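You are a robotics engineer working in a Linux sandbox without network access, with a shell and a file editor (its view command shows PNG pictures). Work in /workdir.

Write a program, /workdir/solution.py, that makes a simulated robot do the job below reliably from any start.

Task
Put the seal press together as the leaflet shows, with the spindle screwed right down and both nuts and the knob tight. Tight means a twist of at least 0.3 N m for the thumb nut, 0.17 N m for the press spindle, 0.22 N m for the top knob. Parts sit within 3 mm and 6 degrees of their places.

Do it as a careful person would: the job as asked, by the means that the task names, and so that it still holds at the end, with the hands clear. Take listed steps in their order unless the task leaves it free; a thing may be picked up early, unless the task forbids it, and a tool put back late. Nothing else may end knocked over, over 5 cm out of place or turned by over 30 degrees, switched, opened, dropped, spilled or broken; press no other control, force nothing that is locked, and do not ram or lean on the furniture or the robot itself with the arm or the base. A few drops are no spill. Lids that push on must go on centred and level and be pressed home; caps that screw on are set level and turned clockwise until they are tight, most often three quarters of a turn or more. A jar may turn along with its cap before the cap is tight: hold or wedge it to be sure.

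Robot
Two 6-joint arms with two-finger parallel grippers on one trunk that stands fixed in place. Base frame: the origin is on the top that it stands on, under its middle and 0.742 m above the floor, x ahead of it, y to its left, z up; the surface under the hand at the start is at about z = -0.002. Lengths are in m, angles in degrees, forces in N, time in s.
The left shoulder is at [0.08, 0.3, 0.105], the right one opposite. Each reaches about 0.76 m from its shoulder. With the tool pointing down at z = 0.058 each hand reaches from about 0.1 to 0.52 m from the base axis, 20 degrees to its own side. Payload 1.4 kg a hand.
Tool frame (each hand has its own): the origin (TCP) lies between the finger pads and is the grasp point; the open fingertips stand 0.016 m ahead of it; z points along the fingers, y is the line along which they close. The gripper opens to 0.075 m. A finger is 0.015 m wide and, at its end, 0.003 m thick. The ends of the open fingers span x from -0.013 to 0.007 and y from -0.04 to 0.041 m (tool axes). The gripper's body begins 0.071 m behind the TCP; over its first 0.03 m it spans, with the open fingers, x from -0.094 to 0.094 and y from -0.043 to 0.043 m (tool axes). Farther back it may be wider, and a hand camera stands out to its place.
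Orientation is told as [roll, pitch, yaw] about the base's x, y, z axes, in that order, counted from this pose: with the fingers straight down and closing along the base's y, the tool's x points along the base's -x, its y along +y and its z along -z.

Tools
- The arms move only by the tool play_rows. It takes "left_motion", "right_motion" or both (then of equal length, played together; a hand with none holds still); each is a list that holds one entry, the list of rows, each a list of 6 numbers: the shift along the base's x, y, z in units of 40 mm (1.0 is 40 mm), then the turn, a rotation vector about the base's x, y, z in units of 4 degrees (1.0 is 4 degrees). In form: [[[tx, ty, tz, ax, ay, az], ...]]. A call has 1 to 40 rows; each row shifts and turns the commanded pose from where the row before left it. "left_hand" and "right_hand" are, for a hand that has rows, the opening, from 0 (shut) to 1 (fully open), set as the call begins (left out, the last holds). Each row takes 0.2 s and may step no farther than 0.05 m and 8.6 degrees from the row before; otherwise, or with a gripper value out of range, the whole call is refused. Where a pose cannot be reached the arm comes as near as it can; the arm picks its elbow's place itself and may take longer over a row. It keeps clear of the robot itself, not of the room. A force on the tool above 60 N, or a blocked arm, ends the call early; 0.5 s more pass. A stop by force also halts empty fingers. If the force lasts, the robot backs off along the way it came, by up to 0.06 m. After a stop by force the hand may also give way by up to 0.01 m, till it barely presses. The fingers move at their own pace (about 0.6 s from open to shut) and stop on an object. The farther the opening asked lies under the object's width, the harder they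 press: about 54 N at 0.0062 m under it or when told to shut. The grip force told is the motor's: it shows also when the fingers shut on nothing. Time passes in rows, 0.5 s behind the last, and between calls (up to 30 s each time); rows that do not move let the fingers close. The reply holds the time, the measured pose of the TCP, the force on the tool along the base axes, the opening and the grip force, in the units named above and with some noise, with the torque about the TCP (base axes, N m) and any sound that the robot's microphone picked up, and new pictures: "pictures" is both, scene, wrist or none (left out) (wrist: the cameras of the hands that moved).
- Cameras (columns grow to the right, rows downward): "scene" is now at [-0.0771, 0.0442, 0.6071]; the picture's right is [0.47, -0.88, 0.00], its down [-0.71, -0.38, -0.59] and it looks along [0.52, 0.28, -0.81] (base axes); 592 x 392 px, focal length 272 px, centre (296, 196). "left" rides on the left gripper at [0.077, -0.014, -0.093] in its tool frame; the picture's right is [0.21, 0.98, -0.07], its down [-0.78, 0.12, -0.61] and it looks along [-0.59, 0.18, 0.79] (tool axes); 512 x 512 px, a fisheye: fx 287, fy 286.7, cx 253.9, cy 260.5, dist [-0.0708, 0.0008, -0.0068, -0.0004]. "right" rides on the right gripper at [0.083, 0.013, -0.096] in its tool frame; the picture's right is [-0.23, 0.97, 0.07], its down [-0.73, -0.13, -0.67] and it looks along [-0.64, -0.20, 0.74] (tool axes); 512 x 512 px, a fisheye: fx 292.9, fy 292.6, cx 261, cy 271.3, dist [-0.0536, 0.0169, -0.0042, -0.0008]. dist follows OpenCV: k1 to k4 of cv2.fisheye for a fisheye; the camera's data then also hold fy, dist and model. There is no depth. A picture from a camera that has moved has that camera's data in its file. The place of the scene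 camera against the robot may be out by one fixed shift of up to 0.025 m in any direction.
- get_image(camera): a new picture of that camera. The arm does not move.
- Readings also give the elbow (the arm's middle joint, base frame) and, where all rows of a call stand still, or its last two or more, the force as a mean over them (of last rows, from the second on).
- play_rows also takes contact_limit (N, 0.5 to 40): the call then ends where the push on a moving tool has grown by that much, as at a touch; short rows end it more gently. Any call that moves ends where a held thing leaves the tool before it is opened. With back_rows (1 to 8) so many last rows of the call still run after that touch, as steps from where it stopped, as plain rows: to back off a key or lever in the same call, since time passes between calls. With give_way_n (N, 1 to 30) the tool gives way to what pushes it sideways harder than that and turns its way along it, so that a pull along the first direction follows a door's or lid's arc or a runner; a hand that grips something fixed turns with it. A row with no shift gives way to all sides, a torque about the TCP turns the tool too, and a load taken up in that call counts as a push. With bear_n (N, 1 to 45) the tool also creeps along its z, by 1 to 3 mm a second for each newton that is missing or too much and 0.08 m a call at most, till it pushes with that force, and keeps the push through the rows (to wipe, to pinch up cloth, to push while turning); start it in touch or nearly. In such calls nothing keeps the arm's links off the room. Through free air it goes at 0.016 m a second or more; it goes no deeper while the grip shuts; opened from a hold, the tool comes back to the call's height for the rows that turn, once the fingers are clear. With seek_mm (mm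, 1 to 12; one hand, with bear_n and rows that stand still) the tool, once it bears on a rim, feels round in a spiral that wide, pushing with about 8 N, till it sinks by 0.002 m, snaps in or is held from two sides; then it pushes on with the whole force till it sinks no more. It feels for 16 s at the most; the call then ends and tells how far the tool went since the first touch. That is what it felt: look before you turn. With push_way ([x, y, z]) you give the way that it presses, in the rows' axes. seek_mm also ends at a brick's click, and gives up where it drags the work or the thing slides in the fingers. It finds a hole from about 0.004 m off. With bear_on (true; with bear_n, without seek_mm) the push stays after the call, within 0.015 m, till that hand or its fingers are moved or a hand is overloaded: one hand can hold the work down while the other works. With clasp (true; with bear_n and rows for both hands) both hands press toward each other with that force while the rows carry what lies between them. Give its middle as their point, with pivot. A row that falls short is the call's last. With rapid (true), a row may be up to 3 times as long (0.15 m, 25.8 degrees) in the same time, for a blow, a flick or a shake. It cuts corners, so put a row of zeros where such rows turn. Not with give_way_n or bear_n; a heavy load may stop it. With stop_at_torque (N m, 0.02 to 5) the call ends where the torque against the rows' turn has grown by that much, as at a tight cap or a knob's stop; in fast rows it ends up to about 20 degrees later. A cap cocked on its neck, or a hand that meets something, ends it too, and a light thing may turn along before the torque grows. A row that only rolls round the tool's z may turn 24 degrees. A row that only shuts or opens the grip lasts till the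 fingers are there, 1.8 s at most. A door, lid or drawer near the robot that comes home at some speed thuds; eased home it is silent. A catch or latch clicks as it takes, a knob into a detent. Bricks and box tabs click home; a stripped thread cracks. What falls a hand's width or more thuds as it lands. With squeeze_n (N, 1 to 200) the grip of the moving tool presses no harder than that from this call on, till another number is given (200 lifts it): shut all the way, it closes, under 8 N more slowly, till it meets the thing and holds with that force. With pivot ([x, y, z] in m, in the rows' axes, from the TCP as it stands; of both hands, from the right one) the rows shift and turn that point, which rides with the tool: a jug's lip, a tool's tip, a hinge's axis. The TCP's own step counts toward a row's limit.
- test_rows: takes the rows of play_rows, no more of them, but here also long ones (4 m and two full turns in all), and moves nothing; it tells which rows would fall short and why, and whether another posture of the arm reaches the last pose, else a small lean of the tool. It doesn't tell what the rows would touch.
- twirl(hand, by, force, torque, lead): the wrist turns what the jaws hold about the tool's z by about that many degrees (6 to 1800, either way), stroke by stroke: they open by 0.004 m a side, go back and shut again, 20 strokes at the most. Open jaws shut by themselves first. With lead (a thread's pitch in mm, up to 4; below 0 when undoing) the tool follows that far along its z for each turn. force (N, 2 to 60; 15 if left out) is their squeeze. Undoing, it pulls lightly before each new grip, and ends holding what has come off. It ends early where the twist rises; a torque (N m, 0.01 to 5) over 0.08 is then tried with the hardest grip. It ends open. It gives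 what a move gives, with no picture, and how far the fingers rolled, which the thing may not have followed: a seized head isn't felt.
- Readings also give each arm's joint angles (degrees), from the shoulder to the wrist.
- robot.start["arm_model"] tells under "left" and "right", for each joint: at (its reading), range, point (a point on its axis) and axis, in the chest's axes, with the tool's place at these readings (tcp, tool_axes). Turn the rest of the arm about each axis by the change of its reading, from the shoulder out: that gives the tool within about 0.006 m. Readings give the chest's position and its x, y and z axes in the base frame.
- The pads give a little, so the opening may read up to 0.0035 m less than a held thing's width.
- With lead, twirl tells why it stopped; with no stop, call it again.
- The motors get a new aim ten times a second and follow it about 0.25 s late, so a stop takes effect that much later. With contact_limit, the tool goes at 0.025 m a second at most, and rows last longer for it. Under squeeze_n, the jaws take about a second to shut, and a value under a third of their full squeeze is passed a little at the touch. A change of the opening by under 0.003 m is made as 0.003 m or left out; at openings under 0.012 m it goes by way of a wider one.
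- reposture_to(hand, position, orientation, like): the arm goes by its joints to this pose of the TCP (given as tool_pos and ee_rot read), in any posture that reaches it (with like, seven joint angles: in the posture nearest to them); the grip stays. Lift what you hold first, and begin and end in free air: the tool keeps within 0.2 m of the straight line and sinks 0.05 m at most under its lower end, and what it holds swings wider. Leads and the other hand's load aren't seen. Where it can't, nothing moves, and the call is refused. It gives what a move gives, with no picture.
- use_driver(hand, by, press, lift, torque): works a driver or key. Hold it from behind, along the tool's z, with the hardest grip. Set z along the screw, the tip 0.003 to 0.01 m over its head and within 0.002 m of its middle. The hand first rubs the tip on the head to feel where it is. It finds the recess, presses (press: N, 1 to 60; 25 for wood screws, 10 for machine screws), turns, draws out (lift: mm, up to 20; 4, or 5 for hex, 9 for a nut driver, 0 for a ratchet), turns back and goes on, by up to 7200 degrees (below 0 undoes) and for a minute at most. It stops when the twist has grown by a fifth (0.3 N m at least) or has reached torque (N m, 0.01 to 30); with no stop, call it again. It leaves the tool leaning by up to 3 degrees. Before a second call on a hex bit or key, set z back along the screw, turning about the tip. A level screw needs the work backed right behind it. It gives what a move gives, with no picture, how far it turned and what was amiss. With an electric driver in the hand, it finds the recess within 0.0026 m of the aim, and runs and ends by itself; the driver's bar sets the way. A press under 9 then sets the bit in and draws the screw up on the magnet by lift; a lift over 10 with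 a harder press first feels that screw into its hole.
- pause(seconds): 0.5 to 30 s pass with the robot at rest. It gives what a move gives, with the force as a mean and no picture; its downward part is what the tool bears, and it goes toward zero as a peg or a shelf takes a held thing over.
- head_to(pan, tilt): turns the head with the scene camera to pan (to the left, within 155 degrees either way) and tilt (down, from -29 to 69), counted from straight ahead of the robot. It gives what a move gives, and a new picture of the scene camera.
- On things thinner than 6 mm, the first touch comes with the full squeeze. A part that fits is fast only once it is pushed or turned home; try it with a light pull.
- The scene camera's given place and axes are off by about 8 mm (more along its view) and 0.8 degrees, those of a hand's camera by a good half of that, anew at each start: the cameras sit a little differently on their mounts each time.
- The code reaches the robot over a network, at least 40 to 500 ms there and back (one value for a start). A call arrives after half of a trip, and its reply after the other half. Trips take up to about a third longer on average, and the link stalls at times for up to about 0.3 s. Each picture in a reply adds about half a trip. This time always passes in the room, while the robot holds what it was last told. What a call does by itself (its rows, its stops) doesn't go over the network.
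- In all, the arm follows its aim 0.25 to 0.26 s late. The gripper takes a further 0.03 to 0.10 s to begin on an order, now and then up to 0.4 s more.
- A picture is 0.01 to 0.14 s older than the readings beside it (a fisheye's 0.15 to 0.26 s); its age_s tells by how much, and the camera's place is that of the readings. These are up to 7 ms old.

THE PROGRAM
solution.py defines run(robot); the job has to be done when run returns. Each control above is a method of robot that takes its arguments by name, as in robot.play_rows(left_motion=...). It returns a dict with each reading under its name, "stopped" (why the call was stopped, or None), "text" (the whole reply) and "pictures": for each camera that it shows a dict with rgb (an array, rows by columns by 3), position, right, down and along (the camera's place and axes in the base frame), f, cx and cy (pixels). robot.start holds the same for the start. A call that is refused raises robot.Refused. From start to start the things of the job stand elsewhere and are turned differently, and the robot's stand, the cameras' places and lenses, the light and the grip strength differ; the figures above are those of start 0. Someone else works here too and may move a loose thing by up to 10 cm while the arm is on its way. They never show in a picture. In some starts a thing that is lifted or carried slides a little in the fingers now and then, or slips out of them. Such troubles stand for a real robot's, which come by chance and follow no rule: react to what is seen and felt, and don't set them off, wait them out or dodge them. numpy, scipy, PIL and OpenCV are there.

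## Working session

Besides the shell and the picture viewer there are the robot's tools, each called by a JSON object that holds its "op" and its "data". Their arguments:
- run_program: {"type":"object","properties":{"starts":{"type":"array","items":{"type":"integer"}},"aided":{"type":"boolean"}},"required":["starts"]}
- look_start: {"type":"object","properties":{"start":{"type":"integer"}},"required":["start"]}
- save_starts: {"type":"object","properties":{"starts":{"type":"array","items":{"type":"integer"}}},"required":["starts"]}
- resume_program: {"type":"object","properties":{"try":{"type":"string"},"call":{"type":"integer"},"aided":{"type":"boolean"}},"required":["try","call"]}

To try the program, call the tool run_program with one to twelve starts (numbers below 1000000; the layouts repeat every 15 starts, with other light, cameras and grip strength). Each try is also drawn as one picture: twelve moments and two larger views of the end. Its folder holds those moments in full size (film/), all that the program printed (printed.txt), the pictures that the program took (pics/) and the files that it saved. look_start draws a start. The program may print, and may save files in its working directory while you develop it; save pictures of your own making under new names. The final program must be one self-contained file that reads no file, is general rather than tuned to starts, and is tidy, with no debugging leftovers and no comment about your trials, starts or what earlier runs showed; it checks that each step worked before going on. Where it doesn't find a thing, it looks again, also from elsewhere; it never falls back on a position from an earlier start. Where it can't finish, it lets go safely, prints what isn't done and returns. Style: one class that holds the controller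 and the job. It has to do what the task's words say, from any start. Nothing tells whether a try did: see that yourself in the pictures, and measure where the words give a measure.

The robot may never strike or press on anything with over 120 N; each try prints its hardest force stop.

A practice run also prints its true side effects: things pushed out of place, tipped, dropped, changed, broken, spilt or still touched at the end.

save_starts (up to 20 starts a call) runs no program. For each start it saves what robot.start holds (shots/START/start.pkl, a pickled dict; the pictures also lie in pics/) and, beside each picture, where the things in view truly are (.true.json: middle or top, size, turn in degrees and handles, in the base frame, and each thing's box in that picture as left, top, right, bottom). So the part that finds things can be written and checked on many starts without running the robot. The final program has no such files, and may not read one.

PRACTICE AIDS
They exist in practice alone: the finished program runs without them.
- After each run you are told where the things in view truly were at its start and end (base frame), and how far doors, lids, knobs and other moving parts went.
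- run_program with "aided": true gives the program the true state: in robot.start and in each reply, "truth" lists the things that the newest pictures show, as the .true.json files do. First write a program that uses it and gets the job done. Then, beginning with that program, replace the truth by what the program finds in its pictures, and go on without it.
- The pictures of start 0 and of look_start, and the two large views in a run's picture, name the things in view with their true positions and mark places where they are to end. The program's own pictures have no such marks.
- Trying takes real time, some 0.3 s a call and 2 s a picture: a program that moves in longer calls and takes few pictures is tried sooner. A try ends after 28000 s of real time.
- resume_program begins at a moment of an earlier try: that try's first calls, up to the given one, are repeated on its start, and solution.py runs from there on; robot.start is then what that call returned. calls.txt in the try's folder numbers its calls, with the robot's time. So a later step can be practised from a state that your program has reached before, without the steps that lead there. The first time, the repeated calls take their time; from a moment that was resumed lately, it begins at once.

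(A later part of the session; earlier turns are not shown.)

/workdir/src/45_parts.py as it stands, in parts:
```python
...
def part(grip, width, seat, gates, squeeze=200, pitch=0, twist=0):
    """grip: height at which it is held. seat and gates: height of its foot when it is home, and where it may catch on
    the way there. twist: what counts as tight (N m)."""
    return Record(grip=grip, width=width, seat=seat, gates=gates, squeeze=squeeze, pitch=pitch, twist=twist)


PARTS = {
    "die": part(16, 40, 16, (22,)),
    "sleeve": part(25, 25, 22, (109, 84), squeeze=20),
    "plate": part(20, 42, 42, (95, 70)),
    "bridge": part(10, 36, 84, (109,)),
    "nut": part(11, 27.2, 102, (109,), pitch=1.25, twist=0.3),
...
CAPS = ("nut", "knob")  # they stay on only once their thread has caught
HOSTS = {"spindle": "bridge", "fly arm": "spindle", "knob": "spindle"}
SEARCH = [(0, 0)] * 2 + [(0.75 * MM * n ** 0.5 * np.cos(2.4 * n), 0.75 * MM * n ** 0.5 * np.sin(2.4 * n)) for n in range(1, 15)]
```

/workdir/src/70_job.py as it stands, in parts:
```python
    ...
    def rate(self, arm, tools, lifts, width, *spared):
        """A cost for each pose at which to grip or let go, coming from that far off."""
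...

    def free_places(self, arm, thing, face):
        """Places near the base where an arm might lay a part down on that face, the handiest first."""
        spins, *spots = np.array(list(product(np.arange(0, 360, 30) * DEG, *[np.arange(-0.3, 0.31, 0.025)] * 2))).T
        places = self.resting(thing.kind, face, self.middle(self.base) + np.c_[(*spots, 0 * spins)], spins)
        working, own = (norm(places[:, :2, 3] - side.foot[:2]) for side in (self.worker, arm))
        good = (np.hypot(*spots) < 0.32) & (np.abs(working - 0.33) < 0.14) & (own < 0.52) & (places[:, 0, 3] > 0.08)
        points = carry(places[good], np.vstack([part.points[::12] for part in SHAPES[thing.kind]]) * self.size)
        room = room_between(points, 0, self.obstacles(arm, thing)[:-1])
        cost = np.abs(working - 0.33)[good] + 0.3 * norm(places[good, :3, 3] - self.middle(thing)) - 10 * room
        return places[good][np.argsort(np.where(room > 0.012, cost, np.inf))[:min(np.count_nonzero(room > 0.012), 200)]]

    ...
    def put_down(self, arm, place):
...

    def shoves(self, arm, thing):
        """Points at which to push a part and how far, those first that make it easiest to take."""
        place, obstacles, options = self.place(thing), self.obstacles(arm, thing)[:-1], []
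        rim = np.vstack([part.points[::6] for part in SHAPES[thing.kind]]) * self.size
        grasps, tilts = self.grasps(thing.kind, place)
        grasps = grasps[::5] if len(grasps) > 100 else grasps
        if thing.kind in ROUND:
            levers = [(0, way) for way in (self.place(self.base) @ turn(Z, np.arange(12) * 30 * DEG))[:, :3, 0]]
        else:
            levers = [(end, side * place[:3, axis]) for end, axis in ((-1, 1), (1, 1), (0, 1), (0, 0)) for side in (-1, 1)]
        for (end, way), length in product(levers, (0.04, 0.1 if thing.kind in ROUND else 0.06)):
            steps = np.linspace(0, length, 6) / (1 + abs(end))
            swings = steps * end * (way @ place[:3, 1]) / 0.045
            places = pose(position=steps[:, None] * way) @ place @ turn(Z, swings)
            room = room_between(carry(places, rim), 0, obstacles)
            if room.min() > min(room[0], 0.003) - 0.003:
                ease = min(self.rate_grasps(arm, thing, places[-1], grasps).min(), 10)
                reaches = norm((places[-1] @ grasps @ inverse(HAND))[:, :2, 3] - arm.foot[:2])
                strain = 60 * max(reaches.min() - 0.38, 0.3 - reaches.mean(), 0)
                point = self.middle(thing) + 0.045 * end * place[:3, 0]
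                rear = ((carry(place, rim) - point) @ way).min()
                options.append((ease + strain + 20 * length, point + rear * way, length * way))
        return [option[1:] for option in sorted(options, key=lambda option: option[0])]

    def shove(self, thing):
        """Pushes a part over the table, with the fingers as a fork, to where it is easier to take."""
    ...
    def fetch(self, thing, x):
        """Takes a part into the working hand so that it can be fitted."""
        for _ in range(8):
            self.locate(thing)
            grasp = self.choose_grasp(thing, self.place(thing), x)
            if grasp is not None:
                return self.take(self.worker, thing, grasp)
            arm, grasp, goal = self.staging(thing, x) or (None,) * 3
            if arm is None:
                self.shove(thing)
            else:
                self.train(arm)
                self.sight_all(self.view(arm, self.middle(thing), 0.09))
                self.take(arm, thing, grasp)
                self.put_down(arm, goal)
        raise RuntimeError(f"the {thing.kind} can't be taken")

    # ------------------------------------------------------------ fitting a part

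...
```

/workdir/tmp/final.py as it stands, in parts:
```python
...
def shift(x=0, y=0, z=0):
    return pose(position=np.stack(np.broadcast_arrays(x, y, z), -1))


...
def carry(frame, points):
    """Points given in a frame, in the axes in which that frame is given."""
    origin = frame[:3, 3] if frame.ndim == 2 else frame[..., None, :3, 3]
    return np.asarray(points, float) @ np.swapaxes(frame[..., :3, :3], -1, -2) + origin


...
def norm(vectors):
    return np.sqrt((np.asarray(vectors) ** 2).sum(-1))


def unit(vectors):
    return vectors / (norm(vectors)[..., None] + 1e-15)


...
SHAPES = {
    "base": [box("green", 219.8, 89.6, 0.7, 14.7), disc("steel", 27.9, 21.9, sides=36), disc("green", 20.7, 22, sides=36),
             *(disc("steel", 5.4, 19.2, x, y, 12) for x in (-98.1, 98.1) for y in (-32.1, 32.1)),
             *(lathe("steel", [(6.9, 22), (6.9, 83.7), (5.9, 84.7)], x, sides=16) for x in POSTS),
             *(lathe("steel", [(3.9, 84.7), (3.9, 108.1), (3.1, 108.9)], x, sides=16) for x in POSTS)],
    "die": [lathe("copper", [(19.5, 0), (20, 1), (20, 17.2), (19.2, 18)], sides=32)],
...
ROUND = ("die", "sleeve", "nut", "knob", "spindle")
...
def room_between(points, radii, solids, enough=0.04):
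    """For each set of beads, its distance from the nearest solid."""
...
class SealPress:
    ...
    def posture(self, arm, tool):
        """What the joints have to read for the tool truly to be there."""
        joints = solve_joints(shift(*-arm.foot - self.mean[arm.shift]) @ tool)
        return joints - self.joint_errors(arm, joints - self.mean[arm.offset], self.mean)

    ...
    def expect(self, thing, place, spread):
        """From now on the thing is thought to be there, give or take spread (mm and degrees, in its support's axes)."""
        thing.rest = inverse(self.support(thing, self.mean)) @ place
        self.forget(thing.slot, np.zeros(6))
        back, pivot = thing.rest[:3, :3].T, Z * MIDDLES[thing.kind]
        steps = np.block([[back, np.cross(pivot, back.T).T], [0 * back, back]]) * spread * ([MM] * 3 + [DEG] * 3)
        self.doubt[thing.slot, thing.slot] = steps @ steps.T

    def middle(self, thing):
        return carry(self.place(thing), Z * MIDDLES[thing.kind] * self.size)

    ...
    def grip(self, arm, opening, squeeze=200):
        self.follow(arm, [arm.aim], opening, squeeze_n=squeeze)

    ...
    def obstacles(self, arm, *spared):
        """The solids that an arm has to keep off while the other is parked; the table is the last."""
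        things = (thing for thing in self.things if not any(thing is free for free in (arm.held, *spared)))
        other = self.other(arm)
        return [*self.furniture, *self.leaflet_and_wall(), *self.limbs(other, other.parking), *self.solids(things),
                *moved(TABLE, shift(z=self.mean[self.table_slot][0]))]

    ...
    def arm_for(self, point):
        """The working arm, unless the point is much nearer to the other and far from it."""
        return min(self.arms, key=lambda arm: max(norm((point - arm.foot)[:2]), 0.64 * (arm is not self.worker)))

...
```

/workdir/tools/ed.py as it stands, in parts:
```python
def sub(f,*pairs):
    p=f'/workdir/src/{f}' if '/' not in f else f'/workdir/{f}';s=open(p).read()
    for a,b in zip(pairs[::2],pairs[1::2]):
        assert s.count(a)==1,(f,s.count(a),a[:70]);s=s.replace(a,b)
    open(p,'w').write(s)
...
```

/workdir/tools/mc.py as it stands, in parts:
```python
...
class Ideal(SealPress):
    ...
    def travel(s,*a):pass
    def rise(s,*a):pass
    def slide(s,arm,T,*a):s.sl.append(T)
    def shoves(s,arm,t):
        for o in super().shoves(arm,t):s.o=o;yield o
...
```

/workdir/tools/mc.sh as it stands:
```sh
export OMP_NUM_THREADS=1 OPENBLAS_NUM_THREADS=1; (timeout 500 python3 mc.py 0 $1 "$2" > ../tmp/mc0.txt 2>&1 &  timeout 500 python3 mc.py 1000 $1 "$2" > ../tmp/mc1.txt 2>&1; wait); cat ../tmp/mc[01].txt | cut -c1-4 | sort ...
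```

```bash
cd /workdir/tools && cat > /tmp/e1.py <<'E'
from ed import *
F='70_job.py'
sub(F,'''    def shoves(self, arm, thing):''','''    def drag(self, thing):
        """Draws a long part that lies far off nearer by one of its ends, and tells whether that could be done."""
        arm, place = self.arm_for(self.middle(thing)), self.place(thing)
        tools = np.vstack([place @ shift(end * self.mm, 0, 0.003) @ self.grasps(thing.kind, place)[0] for end in ENDS[thing.kind]])
        way = (arm.foot - self.middle(thing)) * [1, 1, 0]
        pull, opening = 0.06 * unit(way), PARTS[thing.kind].width * self.mm + 0.02
        cost = self.rate(arm, tools, 0.04 * Z, opening, thing) + self.rate(arm, tools, pull, opening, thing) + 5 * tools[:, 2, 2]
        if norm(way) < 0.5 or np.isinf(cost.min()) or self.room_for(arm, thing, [shift(*pull) @ place])[0] < 0:
            return False
        tool = tools[cost.argmin()]
        self.travel(arm, self.posture(arm, shift(z=0.04) @ tool), opening)
        self.slide(arm, tool, 0.2)
        self.grip(arm, 0, 15)
        self.slide(arm, shift(*pull) @ tool, 0.15)
        self.grip(arm, opening)
        self.rise(arm, 0.04)
        return True

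    def shoves(self, arm, thing):''',
'''    def free_places(self, arm, thing, face):''','''    def rim(self, thing):
        return np.vstack([part.points[::8] for part in SHAPES[thing.kind]]) * self.size

    def room_for(self, arm, thing, places):
        """How far a part at each of these places would be from everything else on the table."""
        return room_between(carry(np.array(places), self.rim(thing)), 0, self.obstacles(arm, thing)[:-1])

    def free_places(self, arm, thing, face):''',
'''        points = carry(places[good], np.vstack([part.points[::12] for part in SHAPES[thing.kind]]) * self.size)
        room = room_between(points, 0, self.obstacles(arm, thing)[:-1])
''','''        room = self.room_for(arm, thing, places[good])
''','''        place, obstacles, options = self.place(thing), self.obstacles(arm, thing)[:-1], []
        rim = np.vstack([part.points[::6] for part in SHAPES[thing.kind]]) * self.size
        grasps, tilts = self.grasps(thing.kind, place)
''','''        place, options = self.place(thing), []
        grasps = self.grasps(thing.kind, place)[0]
''',"room = room_between(carry(places, rim), 0, obstacles)","room = self.room_for(arm, thing, places)","carry(place, rim)","carry(place, self.rim(thing))",
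'''            if arm is None:
                self.shove(thing)
            else:
''','''            if arm:
''','''                self.put_down(arm, goal)
''','''                self.put_down(arm, goal)
            elif thing.kind in ROUND or not self.drag(thing):
                self.shove(thing)
''')
sub('45_parts.py','HOSTS = {','ENDS = {"plate": (-66, 66), "bridge": (-66, 66), "fly arm": (-82, 82)}\nHOSTS = {')
sub('tools/mc.py',"    def shoves(s,arm,t):","""    def grip(s,*a):pass
    def drag(s,t):
        s.sl=[]
        if super().drag(t):s.expect(t,shift(*(s.sl[1]-s.sl[0])[:3,3])@s.place(t),np.ones(6));s.acts.append('drag');return True
    def shoves(s,arm,t):""")
E
PYTHONPATH=. python3 /tmp/e1.py; ../build.sh; ./mc.sh 400 "" 300;  grep -h "face \(180\)" ../tmp/mc0.txt | tr -s ' ' | cut -c1-200 | head -4
```

```text
     13 FAIL
    787 ok #
nut can't be taken #64 42 nut face 180 at [ 347. -296.] b [-58. 65.] r 0.29 | shove [ 7. -39.] e0 tilt 45 flat, shove [ 25. -31.] e0 tilt 8 fork, shove [39. 7.] e0 tilt 8 fork, shove [ 37. -14.] e0 tilt 8 fork, shove [-37. 14.] e0 tilt 35 fork, shove [ 37. -14.] e0 tilt 8 fork, shove [-37. 
nut can't be taken #88 32 nut face 180 at [217. 6.] b [170. 68.] r 0.33 | shove [20. 35.] e0 tilt 8 fork, shove [-20. -35.] e0 tilt 8 fork, shove [20. 35.] e0 tilt 8 fork, shove [-20. -35.] e0 tilt 8 fork, shove [20. 35.] e0 tilt 8 fork, shove [-20. -35.] e0 tilt 8 fork, shove [20. 35.] e0 
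nut can't be taken #162 30 nut face 180 at [479. 192.] b [ 95. -59.] r 0.43 | shove [-11. -39.] e0 tilt 55 flat, shove [ 39. -11.] e0 tilt 8 flat, shove [29. 28.] e0 tilt 22 fork, shove [29. 28.] e0 tilt 22 fork, shove [-29. -28.] e0 tilt 35 fork, shove [29. 28.] e0 tilt 22 fork, shove [-29
nut can't be taken #165 36 nut face 180 at [117. 594.] b [398. 151.] r 0.30 | shove [20. 34.] e0 tilt 8 fork, shove [ 0. 40.] e0 tilt 8 fork, shove [ -0. -40.] e0 tilt 8 fork, shove [ 0. 40.] e0 tilt 8 fork, shove [ -0. -40.] e0 tilt 8 fork, shove [ 0. 40.] e0 tilt 8 fork, shove [ -0. -40.]
plate is out of reach #201 42 plate face 0 at [ 719. -466.] b [-426. -113.] r 0.68 | shove [26. 30.] e0 tilt 45 fork, shove [26. 30.] e0 tilt 55 fork 2s
nut can't be taken #230 30 nut face 180 at [715. 450.] b [444. -42.] r 0.67 | shove [-27. -96.] e0 tilt 55 fork, shove [-97. -25.] e0 tilt 45 flat, shove [-10. 39.] e0 tilt 35 flat, shove [-10. 39.] e0 tilt 35 flat, shove [-39. -10.] e0 tilt 35 fork, shove [39. 10.] e0 tilt 35 fork, shove [
nut can't be taken #258 33 nut face 180 at [ 322. -446.] b [-346. 22.] r 0.30 | shove [ 4. -40.] e0 tilt 8 fork, shove [ 36. -17.] e0 tilt 8 fork, shove [-36. 17.] e0 tilt 8 fork, shove [ 36. -17.] e0 tilt 8 fork, shove [-36. 17.] e0 tilt 8 fork, shove [ 36. -17.] e0 tilt 8 fork, shove [-36
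nut can't be taken #267 38 nut face 180 at [ 613. -434.] b [-429. 15.] r 0.57 | shove [-39. 10.] e0 tilt 35 fork, shove [10. 39.] e0 tilt 22 flat, shove [-39. 10.] e0 tilt 35 fork, shove [-39. 10.] e0 tilt 22 fork, shove [-39. 10.] e0 tilt 22 fork, shove [ 39. -10.] e0 tilt 8 fork, shove [-
fly arm can't be taken #1152 31 fly arm face 0 at [351. 152.] b [ 243. -203.] r 0.33 | shove [ 29. -28.] e0 tilt 35 flat, shove [-29. 28.] e0 tilt 22 flat, shove [ 29. -28.] e0 tilt 35 flat, shove [-29. 28.] e0 tilt 22 flat, shove [ 29. -28.] e0 tilt 35 flat, shove [-29. 28.] e0 tilt 22 fla
nut can't be taken #1250 39 nut face 180 at [487. 664.] b [407. 209.] r 0.56 | shove [-29. -27.] e0 tilt 45 fork, shove [-38. 12.] e0 tilt 35 fork, shove [-29. -27.] e0 tilt 22 fork, shove [-29. -27.] e0 tilt 22 fork, shove [-29. -27.] e0 tilt 8 fork, shove [-29. -27.] e0 tilt 8 fork, shove
nut can't be taken #1254 32 nut face 180 at [ 375. -309.] b [-144. -91.] r 0.31 | shove [ 20. -35.] e0 tilt 8 flat, shove [ -0. -40.] e0 tilt 8 flat, shove [ 0. 40.] e0 tilt 8 flat, shove [ -0. -40.] e0 tilt 8 flat, shove [ 0. 40.] e0 tilt 8 flat, shove [ -0. -40.] e0 tilt 8 flat, shove [ 0
nut can't be taken #1263 33 nut face 180 at [295. 351.] b [449. -26.] r 0.24 | shove [40. 4.] e0 tilt 8 fork, shove [ 23. -33.] e0 tilt 8 flat, shove [40. 4.] e0 tilt 8 fork, shove [40. 4.] e0 tilt 8 fork, shove [-40. -4.] e0 tilt 8 fork, shove [40. 4.] e0 tilt 8 fork, shove [-40. -4.] e0 t
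ok #12 32 nut face 180 at [ 117. -510.] b [-346. 166.] r 0.22 | take r 38/142, put [ 360. -465.], take r 38/52, put [ 360. -465.], take r 0/0 1s
ok #16 38 nut face 180 at [229. 240.] b [ 319. -191.] r 0.18 | take l 38/142, put [169. 5.], take r 38/52, put [194. 5.], take r 0/0 1s
ok #25 31 nut face 180 at [310. 131.] b [ 258. -159.] r 0.30 | take l 38/142, put [237. -37.], take r 38/52, put [262. -37.], take r 0/0 1s
FAIL the nut can't be taken #64 42 nut face 180 at [ 347. -296.] b [-58. 65.] r 0.29 | shove [ 7. -39.] e0 tilt 45 flat, shove [ 25. -31.] e0 tilt 8 fork, shove [39. 7.] e0 tilt 8 fork, shove [ 37. -1
```

```bash
cd /workdir && wc -l src/*.py tools/*.py && cat src/70_job.py | head -420
```

```text
   126 src/10_geometry.py
    83 src/20_shapes.py
   127 src/30_fit.py
    75 src/35_detect.py
   108 src/40_arm.py
    30 src/45_parts.py
   349 src/50_core.py
   199 src/60_find.py
   538 src/70_job.py
    27 tools/c1.py
    17 tools/c2.py
    14 tools/c3.py
    19 tools/c4.py
     7 tools/c5.py
    25 tools/cal1.py
    45 tools/cal2.py
    26 tools/d1.py
    10 tools/d2.py
    17 tools/d3.py
    17 tools/d4.py
   198 tools/dev.py
    55 tools/e1.py
    45 tools/e2.py
    10 tools/ed.py
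    31 tools/f1.py
    30 tools/f2.py
    38 tools/f3.py
    29 tools/f4.py
     8 tools/f5.py
    11 tools/f6.py
    20 tools/f7.py
     6 tools/f8.py
    17 tools/fb.py
    12 tools/g1.py
    13 tools/h1.py
    13 tools/h2.py
    24 tools/h3.py
    26 tools/h4.py
     8 tools/h5.py
    19 tools/h6.py
    20 tools/h7.py
     8 tools/h8.py
    12 tools/j1.py
    23 tools/k1.py
    13 tools/l1.py
    37 tools/l2.py
    24 tools/lay.py
    93 tools/lib.py
     6 tools/m1.py
    53 tools/mc.py
    10 tools/mcd.py
    10 tools/mce.py
    33 tools/mock.py
    13 tools/mont.py
    48 tools/off.py
     1 tools/opt.py
    13 tools/opt_inspect.py
     5 tools/r2.py
    16 tools/r3.py
    67 tools/rf.py
    15 tools/rp.py
    29 tools/shapes.py
    23 tools/show.py
  1833 tools/sol.py
    24 tools/sq.py
    15 tools/sq2.py
    18 tools/t2.py
    12 tools/tab.py
    11 tools/v1.py
    12 tools/v2.py
   136 tools/vis.py
    11 tools/zoom.py
  5116 total

    # ------------------------------------------------------------ choosing a grasp

    def grasp(self, kind, spins, tilts):
        """Poses of the tool on a part, in the part's axes. They come from its top, from its side or from its foot."""
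        end = np.sign(np.cos(tilts)) * (np.abs(np.cos(tilts)) > np.cos(STEEPEST))
        height = PARTS[kind].grip * self.mm + 0.002 * np.abs(np.sin(2 * tilts)) * end - 0.003 * (end < 0)
        return shift(z=height) @ turn(Z, spins) @ turn(Y, -tilts) @ DOWN @ shift(z=-0.005 - 0.003 * np.abs(end))

    def grasps(self, kind, place):
        """The grasps that come from above on a part at that place, with level jaws, and their tilts against its axis."""
        up = place[2, :3]
        spins = heading(up) + np.arange(24) * 15 * DEG if kind in ROUND else (0, np.pi)
        spins, tilts = np.array(list(product(spins, np.arange(-24, 24) * 7.5 * DEG))).T
        grasps = self.grasp(kind, spins, tilts)
        good = (grasps[:, :3, 2] @ up < -np.cos(STEEPEST)) & (np.abs(grasps[:, :3, 1] @ up) < 0.2)
        return grasps[good], tilts[good]

    def rate(self, arm, tools, lifts, width, *spared):
        """A cost for each pose at which to grip or let go, coming from that far off."""
        low, high = self.posture(arm, tools), self.posture(arm, pose(position=lifts) @ tools)
        slack = np.minimum(joint_room(low), joint_room(high))
        cost = np.where(slack > 0, np.abs(low[:, 5]) + np.maximum(4 - slack / DEG, 0) / 2, np.inf)
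        good = np.flatnonzero(slack > 0)
        if len(good):
            *obstacles, table = self.obstacles(arm, *spared)
            room = room_between(*self.body(arm, [*low[good], *high[good]], width), obstacles).reshape(2, -1).min(0)
            cost[good] += np.where(room > 0, np.maximum(0.012 - room, 0) / 0.003, np.inf)
            points, radii = self.body(arm, low[good], width)
            cost[good] += np.where(room_between(points, radii + np.minimum(radii - 0.0025, 0.008), [table]) > 0, 0, np.inf)
        return cost

    def lifts(self, kind, places, grasps):
        """The way by which the hand comes and goes: along the fingers, but straight up from the spindle's block."""
        standing = (places[..., 2, 2:3] > 0.7) & (kind == "spindle")
        return np.where(standing, 0.04 * Z, 0.035 * unit(0.5 * Z - (places @ grasps)[..., :3, 2]))

    def rate_grasps(self, arm, thing, places, grasps):
        width = PARTS[thing.kind].width * self.mm + 0.014
        return self.rate(arm, places @ grasps, self.lifts(thing.kind, places, grasps), width, thing)

    def seats(self, kind, x):
        """The poses, in the base's axes, in which a part may go home."""
        centre, spins = [x * self.mm, 0], np.arange(24) * 15 * DEG if kind in ROUND else np.array([0, np.pi])
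        for host in self.things:
            if host.fitted and host.kind == HOSTS.get(kind):
                place = inverse(self.place(self.base)) @ self.place(host)
                centre, spins = carry(place, Z * 0.04)[:2], spins + wrap(heading(place[:, 0]), np.pi / 2)
        return shift(*centre, PARTS[kind].seat * self.mm) @ turn(Z, spins)

    def rate_seats(self, thing, seats, grasp):
        arm, part, tools = self.worker, PARTS[thing.kind], self.place(self.base) @ seats @ grasp
        cost = self.rate(arm, tools, Z * ((part.gates[0] - part.seat) * self.mm + 0.01), part.width * self.mm + 0.01, thing)
        if thing.kind in CAPS:
            return np.max([np.roll(cost, step) for step in range(9)], 0)
        return cost + 12 * norm((seats @ grasp @ arm.lens)[:, :2, 3])

    def choose_grasp(self, thing, place, x):
        """The best grasp by which the working arm can take a part at that place and also fit it, if there is one."""
        grasps, tilts = self.grasps(thing.kind, place)
        cost = self.rate_grasps(self.worker, thing, place, grasps) + np.where(np.abs(tilts) < 70 * DEG, np.abs(tilts) / (8 * DEG), np.inf)
        seats, best, least = self.seats(thing.kind, x), None, np.inf
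        while cost.min(initial=np.inf) < least:
            index = cost.argmin()
            total = cost[index] + self.rate_seats(thing, seats, grasps[index]).min()
            if total < least:
                best, least = grasps[index], total
            cost[tilts == tilts[index]] = np.inf
        return best

    # ------------------------------------------------------------ taking a part

    def seize(self, arm, thing, grasp):
        part, lift = PARTS[thing.kind], self.lifts(thing.kind, self.place(thing), grasp)
        self.travel(arm, self.posture(arm, shift(*lift) @ self.place(thing) @ grasp), FULL_OPENING)
        for share in (0.9, 0.6, 0.6):
            self.settle(arm, shift(*share * lift) @ self.place(thing) @ grasp, -unit(lift))
            self.expect(thing, self.place(thing), (2, 2, 1, 0.3, 0.3, 1))
            if not self.sight(thing, self.look(arm)):
                raise RuntimeError(f"the {thing.kind} is not where it was")
            if share < 0.9 and norm(np.cross(unit(lift), (self.tool(arm) - self.place(thing) @ grasp)[:3, 3])) < 0.003:
                break
        self.grip(arm, part.width * self.mm + 0.014)
        self.slide(arm, self.place(thing) @ grasp, 0.15)
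        place = self.place(thing)
        if (self.tool(arm) - place @ grasp)[2, 3] > 0.004:
            raise RuntimeError(f"the fingers met something at the {thing.kind}")
        self.grip(arm, 0, part.squeeze)
        hold, planned = inverse(self.tool(arm)) @ place, inverse(grasp)
        pivot = Z * part.grip * self.mm
        rotation = (turn(Y, gap(grasp, inverse(hold))[4] * -1) @ planned)[:3, :3]
        arm.held = thing
        self.expect(thing, self.tool(arm) @ pose(rotation, carry(hold, pivot) * [1, 0, 1] - rotation @ pivot), np.zeros(6))
        self.check_grip(arm)

    def take(self, arm, thing, grasp):
        self.seize(arm, thing, grasp)
        self.slide(arm, shift(*self.lifts(thing.kind, self.place(thing), grasp)) @ self.tool(arm))
        arm.aim = arm.joints
        self.sight_load(arm, self.look(arm))

    def holds(self, arm):
        return abs(arm.width + 0.0012 - PARTS[arm.held.kind].width * self.mm) < 0.004

    def check_grip(self, arm):
        if not self.holds(arm):
            raise RuntimeError(f"the {arm.held.kind} is not in the fingers")

    def sight_load(self, arm, picture):
        """Finds how the part sits in the fingers, also if it has slid."""
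        self.check_grip(arm)
        for spread in ((0.7, 0.7, 0.7, 0.5, 0.5 if arm.held.kind in ROUND else 1.5, 0.5), (4, 1, 4, 1, 5, 1)):
            self.expect(arm.held, self.place(arm.held), spread)
            if self.sight(arm.held, picture) is not False:
                return
        raise RuntimeError(f"the {arm.held.kind} sits badly in the fingers")

    def let_go(self, arm, fitted, lift=0.04):
        thing, place = arm.held, self.place(arm.held)
        self.grip(arm, arm.width + 0.012)
        arm.held, thing.fitted = None, fitted
        self.expect(thing, place, (1.5, 1.5, 1.5, 1, 1, 1))
        self.rise(arm, lift)

    # ------------------------------------------------------------ getting a part to where it can be taken

    def rim(self, thing):
        return np.vstack([part.points[::8] for part in SHAPES[thing.kind]]) * self.size

    def room_for(self, arm, thing, places):
        """How far a part at each of these places would be from everything else on the table."""
        return room_between(carry(np.array(places), self.rim(thing)), 0, self.obstacles(arm, thing)[:-1])

    def free_places(self, arm, thing, face):
        """Places near the base where an arm might lay a part down on that face, the handiest first."""
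        spins, *spots = np.array(list(product(np.arange(0, 360, 30) * DEG, *[np.arange(-0.3, 0.31, 0.025)] * 2))).T
        places = self.resting(thing.kind, face, self.middle(self.base) + np.c_[(*spots, 0 * spins)], spins)
        working, own = (norm(places[:, :2, 3] - side.foot[:2]) for side in (self.worker, arm))
        good = (np.hypot(*spots) < 0.32) & (np.abs(working - 0.33) < 0.14) & (own < 0.52) & (places[:, 0, 3] > 0.08)
        room = self.room_for(arm, thing, places[good])
        cost = np.abs(working - 0.33)[good] + 0.3 * norm(places[good, :3, 3] - self.middle(thing)) - 10 * room
        return places[good][np.argsort(np.where(room > 0.012, cost, np.inf))[:min(np.count_nonzero(room > 0.012), 200)]]

    @staticmethod
    def release(places, grasp):
        """Where to let go of a part for it to come to rest at these places: a little askew, if the hand leans too far."""
        tools = places @ grasp
        lean = np.arctan2(tools[..., 2, 0], -tools[..., 2, 2])
        return shift(z=0.003) @ tools @ turn(Y, np.clip(np.clip(lean, -39 * DEG, 39 * DEG) - lean, -14 * DEG, 14 * DEG)) @ inverse(grasp)

    def places_for(self, arm, thing, places, grasp):
        """Those of the places at which that grasp can let go from above, the best first."""
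        places = places[(self.release(places, grasp) @ grasp)[:, 2, 2] < -np.cos(STEEPEST)]
        cost = self.rate_grasps(arm, thing, self.release(places, grasp), grasp) + np.arange(len(places)) / 50
        return places[np.argsort(cost)[:np.isfinite(cost).sum()]]

    def put_down(self, arm, place):
        thing = arm.held
        spot = inverse(self.place(self.base)) @ self.release(place, self.hold(arm))
        self.travel(arm, np.clip(self.posture(arm, self.hand_for(arm, shift(z=0.025) @ spot)), *LIMITS))
        self.hover(arm, shift(z=0.006) @ spot, 0.005, 0)
        self.sink(arm, spot[2, 3] - 0.011)
        self.let_go(arm, False)
        self.expect(thing, place, (4, 4, 1, 1, 1, 4))

    def staging(self, thing, x):
        """An arm, a grasp and a place on the table that bring a part nearer to being taken for fitting, if there are any."""
        def fits(goal):
            return self.choose_grasp(thing, goal, x) is not None

        def stands_up(goal):
            holds, leans = self.grasps(thing.kind, goal)
            return self.rate_grasps(self.worker, thing, goal, holds[np.abs(leans) < 55 * DEG]).min() < 2
        place = self.place(thing)
        grasps, tilts = self.grasps(thing.kind, place)
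        aims = [(0, fits), (90, stands_up), (90, lambda goal: True)][:2 - round(place[2, 2])]
        for (face, serves), arm in product([(90, fits)] if thing.kind == "spindle" else aims, (self.worker, self.other(self.worker))):
            cost = self.rate_grasps(arm, thing, place, grasps) + np.arccos(-0.999 * (place @ grasps)[:, 2, 2]) / (15 * DEG)
            cost[np.abs(np.abs(tilts) - face * DEG) > 55 * DEG] = np.inf
            places = self.free_places(arm, thing, face)
            for index in np.argsort(cost)[:min(np.isfinite(cost).sum(), 8)]:
                for goal in filter(serves, self.places_for(arm, thing, places, grasps[index])[:30 if face else 6]):
                    return arm, grasps[index], goal
        return None

    def drag(self, thing):
        """Draws a long part that lies far off nearer by one of its ends, and tells whether that could be done."""
        arm, place = self.arm_for(self.middle(thing)), self.place(thing)
        tools = np.vstack([place @ shift(end * self.mm, 0, 0.003) @ self.grasps(thing.kind, place)[0] for end in ENDS[thing.kind]])
        way = (arm.foot - self.middle(thing)) * [1, 1, 0]
        pull, opening = 0.06 * unit(way), PARTS[thing.kind].width * self.mm + 0.02
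        cost = self.rate(arm, tools, 0.04 * Z, opening, thing) + self.rate(arm, tools, pull, opening, thing) + 5 * tools[:, 2, 2]
        if norm(way) < 0.5 or np.isinf(cost.min()) or self.room_for(arm, thing, [shift(*pull) @ place])[0] < 0:
            return False
        tool = tools[cost.argmin()]
        self.travel(arm, self.posture(arm, shift(z=0.04) @ tool), opening)
        self.slide(arm, tool, 0.2)
        self.grip(arm, 0, 15)
        self.slide(arm, shift(*pull) @ tool, 0.15)
        self.grip(arm, opening)
        self.rise(arm, 0.04)
        return True

    def shoves(self, arm, thing):
        """Points at which to push a part and how far, those first that make it easiest to take."""
        place, options = self.place(thing), []
        grasps = self.grasps(thing.kind, place)[0]
        grasps = grasps[::5] if len(grasps) > 100 else grasps
        if thing.kind in ROUND:
            levers = [(0, way) for way in (self.place(self.base) @ turn(Z, np.arange(12) * 30 * DEG))[:, :3, 0]]
        else:
            levers = [(end, side * place[:3, axis]) for end, axis in ((-1, 1), (1, 1), (0, 1), (0, 0)) for side in (-1, 1)]
        for (end, way), length in product(levers, (0.04, 0.1 if thing.kind in ROUND else 0.06)):
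            steps = np.linspace(0, length, 6) / (1 + abs(end))
            swings = steps * end * (way @ place[:3, 1]) / 0.045
            places = pose(position=steps[:, None] * way) @ place @ turn(Z, swings)
            room = self.room_for(arm, thing, places)
            if room.min() > min(room[0], 0.003) - 0.003:
                ease = min(self.rate_grasps(arm, thing, places[-1], grasps).min(), 10)
                reaches = norm((places[-1] @ grasps @ inverse(HAND))[:, :2, 3] - arm.foot[:2])
                strain = 60 * max(reaches.min() - 0.38, 0.3 - reaches.mean(), 0)
                point = self.middle(thing) + 0.045 * end * place[:3, 0]
                rear = ((carry(place, self.rim(thing)) - point) @ way).min()
                options.append((ease + strain + 20 * length, point + rear * way, length * way))
        return [option[1:] for option in sorted(options, key=lambda option: option[0])]

    def shove(self, thing):
        """Pushes a part over the table, with the fingers as a fork, to where it is easier to take."""
        veers, tilts, rolls, backs, heights = np.array(list(product(
            np.array([-120, -60, -25, 0, 25, 60, 120]) * DEG, np.array([8, 22, 35, 45, 55]) * DEG, np.arange(4) * np.pi / 2,
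            (0.012, 0.02, 0.03, 0.045), (0.009, 0.02)[:1 + (self.middle(thing)[2] > 0.019)]))).T
        for arm in sorted(self.arms, key=lambda arm: arm is not self.arm_for(self.middle(thing))):
            for point, push in self.shoves(arm, thing):
                tips, leans = point - backs[:, None] * unit(push), heading(point - arm.foot) + veers
                tools = (shift(*tips[:, :2].T, self.mean[self.table_slot][0] + heights) @ turn(Z, leans) @ turn(Y, -tilts)
                         @ turn(Z, heading(push) + rolls - leans) @ DOWN @ shift(z=-0.014))
                pushes = push + backs[:, None] * unit(push)
                cost = self.rate(arm, tools, 0.045 * Z, FORK) + 3 * tilts + 2 * np.abs(np.sin(rolls)) + 100 * heights + 30 * backs
                for share in (0.5, 1):
                    good = np.isfinite(cost)
                    cost[good] += self.rate(arm, tools[good], share * pushes[good], FORK, thing) if good.any() else 0
                if np.isfinite(cost).any():
                    tool, push = tools[cost.argmin()], pushes[cost.argmin()]
                    self.travel(arm, self.posture(arm, shift(z=0.045) @ tool), FORK)
                    self.slide(arm, tool, 0.2)
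                    self.slide(arm, shift(*push) @ tool, 0.15)
                    return self.rise(arm, 0.045)
        raise RuntimeError(f"the {thing.kind} is out of reach")

    def fetch(self, thing, x):
        """Takes a part into the working hand so that it can be fitted."""
        for _ in range(8):
            self.locate(thing)
            grasp = self.choose_grasp(thing, self.place(thing), x)
            if grasp is not None:
                return self.take(self.worker, thing, grasp)
            arm, grasp, goal = self.staging(thing, x) or (None,) * 3
            if arm:
                self.train(arm)
                self.sight_all(self.view(arm, self.middle(thing), 0.09))
                self.take(arm, thing, grasp)
                self.put_down(arm, goal)
            elif thing.kind in ROUND or not self.drag(thing):
                self.shove(thing)
        raise RuntimeError(f"the {thing.kind} can't be taken")

    # ------------------------------------------------------------ fitting a part

    def hold(self, arm):
        """The pose of the tool in the axes of what it holds."""
        return inverse(self.place(arm.held)) @ self.tool(arm)

    def hand_for(self, arm, spot):
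        """The pose of the tool that puts what it holds at a pose given in the base's axes."""
        return self.place(self.base) @ spot @ self.hold(arm)

    def spot(self, thing):
        return inverse(self.place(self.base)) @ self.place(thing)

    def hover(self, arm, spot, tolerance, looks):
        """Brings the held part to a pose given in the base's axes."""
        for attempt in range(looks + 2):
            self.settle(arm, self.hand_for(arm, spot))
            if attempt < looks:
                picture = self.look(arm)
                self.sight_load(arm, picture)
                self.sight_all(picture, 0.22)
            miss = gap(spot, self.spot(arm.held))
            if norm(miss[:2]) + (0 if arm.held.kind in ROUND else 0.03 * abs(miss[5])) < tolerance * (1 + attempt / 4):
                break
        arm.friction = self.reply[arm.hand + "_force"][2]

    def push(self, arm):
        """How hard the hand presses down, beyond what it read in free air."""
        return self.reply[arm.hand + "_force"][2] - arm.friction

    def lower(self, arm, height, stride=0.08):
        """Aims the held part straight at a height over the base's foot, and tells how far it stays above that."""
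        aim = self.tool(arm, arm.aim)
        lead = aim[2, 3] - self.tool(arm)[2, 3]
        self.slide(arm, shift(z=height - self.spot(arm.held)[2, 3] - lead) @ aim, stride)
        return self.spot(arm.held)[2, 3] - height

    def sink(self, arm, goal, step=0.002):
        """Lowers the held part step by step to a height, and tells whether nothing held it up."""
        start = self.spot(arm.held)[2, 3]
        heights = np.linspace(start, goal, max(int((start - goal) / step), 0) + 2)[1:]
        return all(self.lower(arm, height, 25 * step) < 0.003 and self.push(arm) < 6 for height in heights)

    def stir(self, arm, radius, twist):
        """Moves the held part round in a small circle and to and fro about its axis."""
        phase = np.linspace(0, 2 * np.pi, 10)[1:]
        size = np.r_[np.ones(8), 0] * radius
        centre = shift(*self.middle(arm.held))
        moves = shift(size * np.cos(phase), size * np.sin(phase)) @ centre @ turn(Z, twist * np.sin(phase)) @ inverse(centre)
        self.follow(arm, self.posture(arm, moves @ self.tool(arm, arm.aim)))

    def pass_gate(self, arm, seat, gate):
        """Gets the held part past a rim at that height, by light taps round where the cameras show it."""
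        for attempt, offset in enumerate(SEARCH):
            self.hover(arm, shift(*offset, gate + 0.004 - seat[2, 3]) @ seat, 0.7 * MM, (2, 1, 0, 0)[attempt % 4])
            self.sink(arm, gate - 0.005)
            if self.spot(arm.held)[2, 3] > gate - 0.003:
                self.stir(arm, 0.8 * MM, (8 if arm.held.kind == "fly arm" else 1) * DEG)
                self.sink(arm, gate - 0.005)
            if self.spot(arm.held)[2, 3] < gate - 0.003:
                return
            self.lower(arm, gate + 0.004)
            arm.aim = arm.joints
        raise RuntimeError(f"the {arm.held.kind} does not go on")

    def push_home(self, arm, seat):
        for _ in range(4):
            if self.sink(arm, seat[2, 3] + 0.003, 0.006):
                self.sink(arm, seat[2, 3] - 0.005)
            if self.spot(arm.held)[2, 3] < seat[2, 3] + 0.002:
                return
            self.stir(arm, 0.8 * MM, 1 * DEG)
        raise RuntimeError(f"the {arm.held.kind} does not go home")

    def fit(self, thing, x):
        arm, part, seats = self.worker, PARTS[thing.kind], self.seats(thing.kind, x)
        seat = seats[self.rate_seats(thing, seats, inverse(self.place(thing)) @ self.tool(arm)).argmin()]
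        above = shift(z=(part.gates[0] - part.seat) * self.mm + 0.012) @ seat
        self.travel(arm, np.clip(self.posture(arm, self.hand_for(arm, above)), *LIMITS))
        picture = self.look(arm)
        self.sight_load(arm, picture)
        self.sight_all(picture, 0.22)
        if part.pitch:
            self.start_thread(arm, seat, part.gates[0] * self.mm)
        else:
            for gate in part.gates:
                self.pass_gate(arm, seat, gate * self.mm)
            self.push_home(arm, seat)
        self.let_go(arm, True, 0.03)

    # ------------------------------------------------------------ screwing

    def arc(self, arm, thing, tool, angles):
        """Postures that turn a pose of the tool about a part's axis, and follow its thread."""
        centre = shift(*self.place(thing)[:3, 3])
        lead = shift(z=angles * PARTS[thing.kind].pitch * MM / (2 * np.pi))
        return self.posture(arm, lead @ centre @ turn(Z, angles) @ inverse(centre) @ tool)

    def sweep(self, arm, thing, tool):
        """The angles, falling, through which that pose of the tool can be turned about a part."""
        angles = np.arange(48, -49, -1) * 5 * DEG
        postures = self.arc(arm, thing, tool, angles)
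        room = room_between(*self.body(arm, postures, PARTS[thing.kind].width * self.mm + 0.012), self.obstacles(arm, thing))
        bad = (joint_room(postures) < DEG) | (room < 0.001) | (norm(np.gradient(postures, axis=0)) > 15 * DEG)
        run = np.cumsum(bad)
        return angles[(run == run[48]) & ~bad & ~bad[48]]

    def stroke(self, arm, thing, tool, angles, stride=1.7, **options):
        return self.follow(arm, spread_rows([arm.aim, *self.arc(arm, thing, tool, angles)], stride), rapid=True, **options)

    def is_fast(self, arm):
        """Pulls lightly on the held part."""
        rest = self.spot(arm.held)[2, 3]
        for lift in np.arange(1, 8, 1.5) * MM:
            self.lower(arm, rest + lift)
            if self.push(arm) < -12:
                self.lower(arm, rest)
                return True
        return False

    def start_thread(self, arm, seat, gate):
        """Sets the held part on its thread and turns it till a light pull shows that it has caught."""
        thing = arm.held
        for offset in SEARCH:
            self.hover(arm, shift(*offset, gate + 0.004 - seat[2, 3]) @ seat, 0.7 * MM, 2)
            self.sink(arm, seat[2, 3])
            tool = self.tool(arm, arm.aim)
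            angles = self.sweep(arm, thing, tool)
            self.stroke(arm, thing, tool, np.r_[0, angles[angles < 0]], 1, stop_at_torque=0.25)
            if self.is_fast(arm):
                return
            self.lower(arm, gate + 0.004)
            arm.aim = arm.joints
        raise RuntimeError(f"the {thing.kind} does not catch its thread")

    def screw_down(self, thing):
        """Turns a part that has caught its thread, stroke by stroke, till it is tight."""
        arm, part = self.worker, PARTS[thing.kind]
        upright = shift(*self.place(thing)[:3, 3]) @ turn(Z, heading(self.middle(thing) - arm.foot))
        spins, tilts = np.array(list(product((0, -70, 70), (0, 6, 12, 18, 24, 30)))).T * DEG
        options = [(tool, self.sweep(arm, thing, tool), tilt) for tool, tilt in zip(upright @ self.grasp(thing.kind, spins, tilts), tilts)]
        tool, angles, _ = max(options, key=lambda option: len(option[1]) - option[2] / (2 * DEG))
        opening = part.width * self.mm + 0.012
        self.travel(arm, np.clip(self.posture(arm, tool @ shift(z=-0.03)), *LIMITS), opening)
        self.slide(arm, tool, 0.2)
        now, turned, drags, tight = 0, 0, [0.05], False
        while turned < 10 * 2 * np.pi and not tight:
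            self.stroke(arm, thing, tool, angles[angles >= now][::-1])
            arm.aim = arm.joints
            self.grip(arm, 0, 25)
            start = heading(self.tool(arm)[:, 1])
            free = self.stroke(arm, thing, tool, angles, stop_at_torque=0.2)
            drags += [self.twist(arm)] * free
            self.grip(arm, opening)
```

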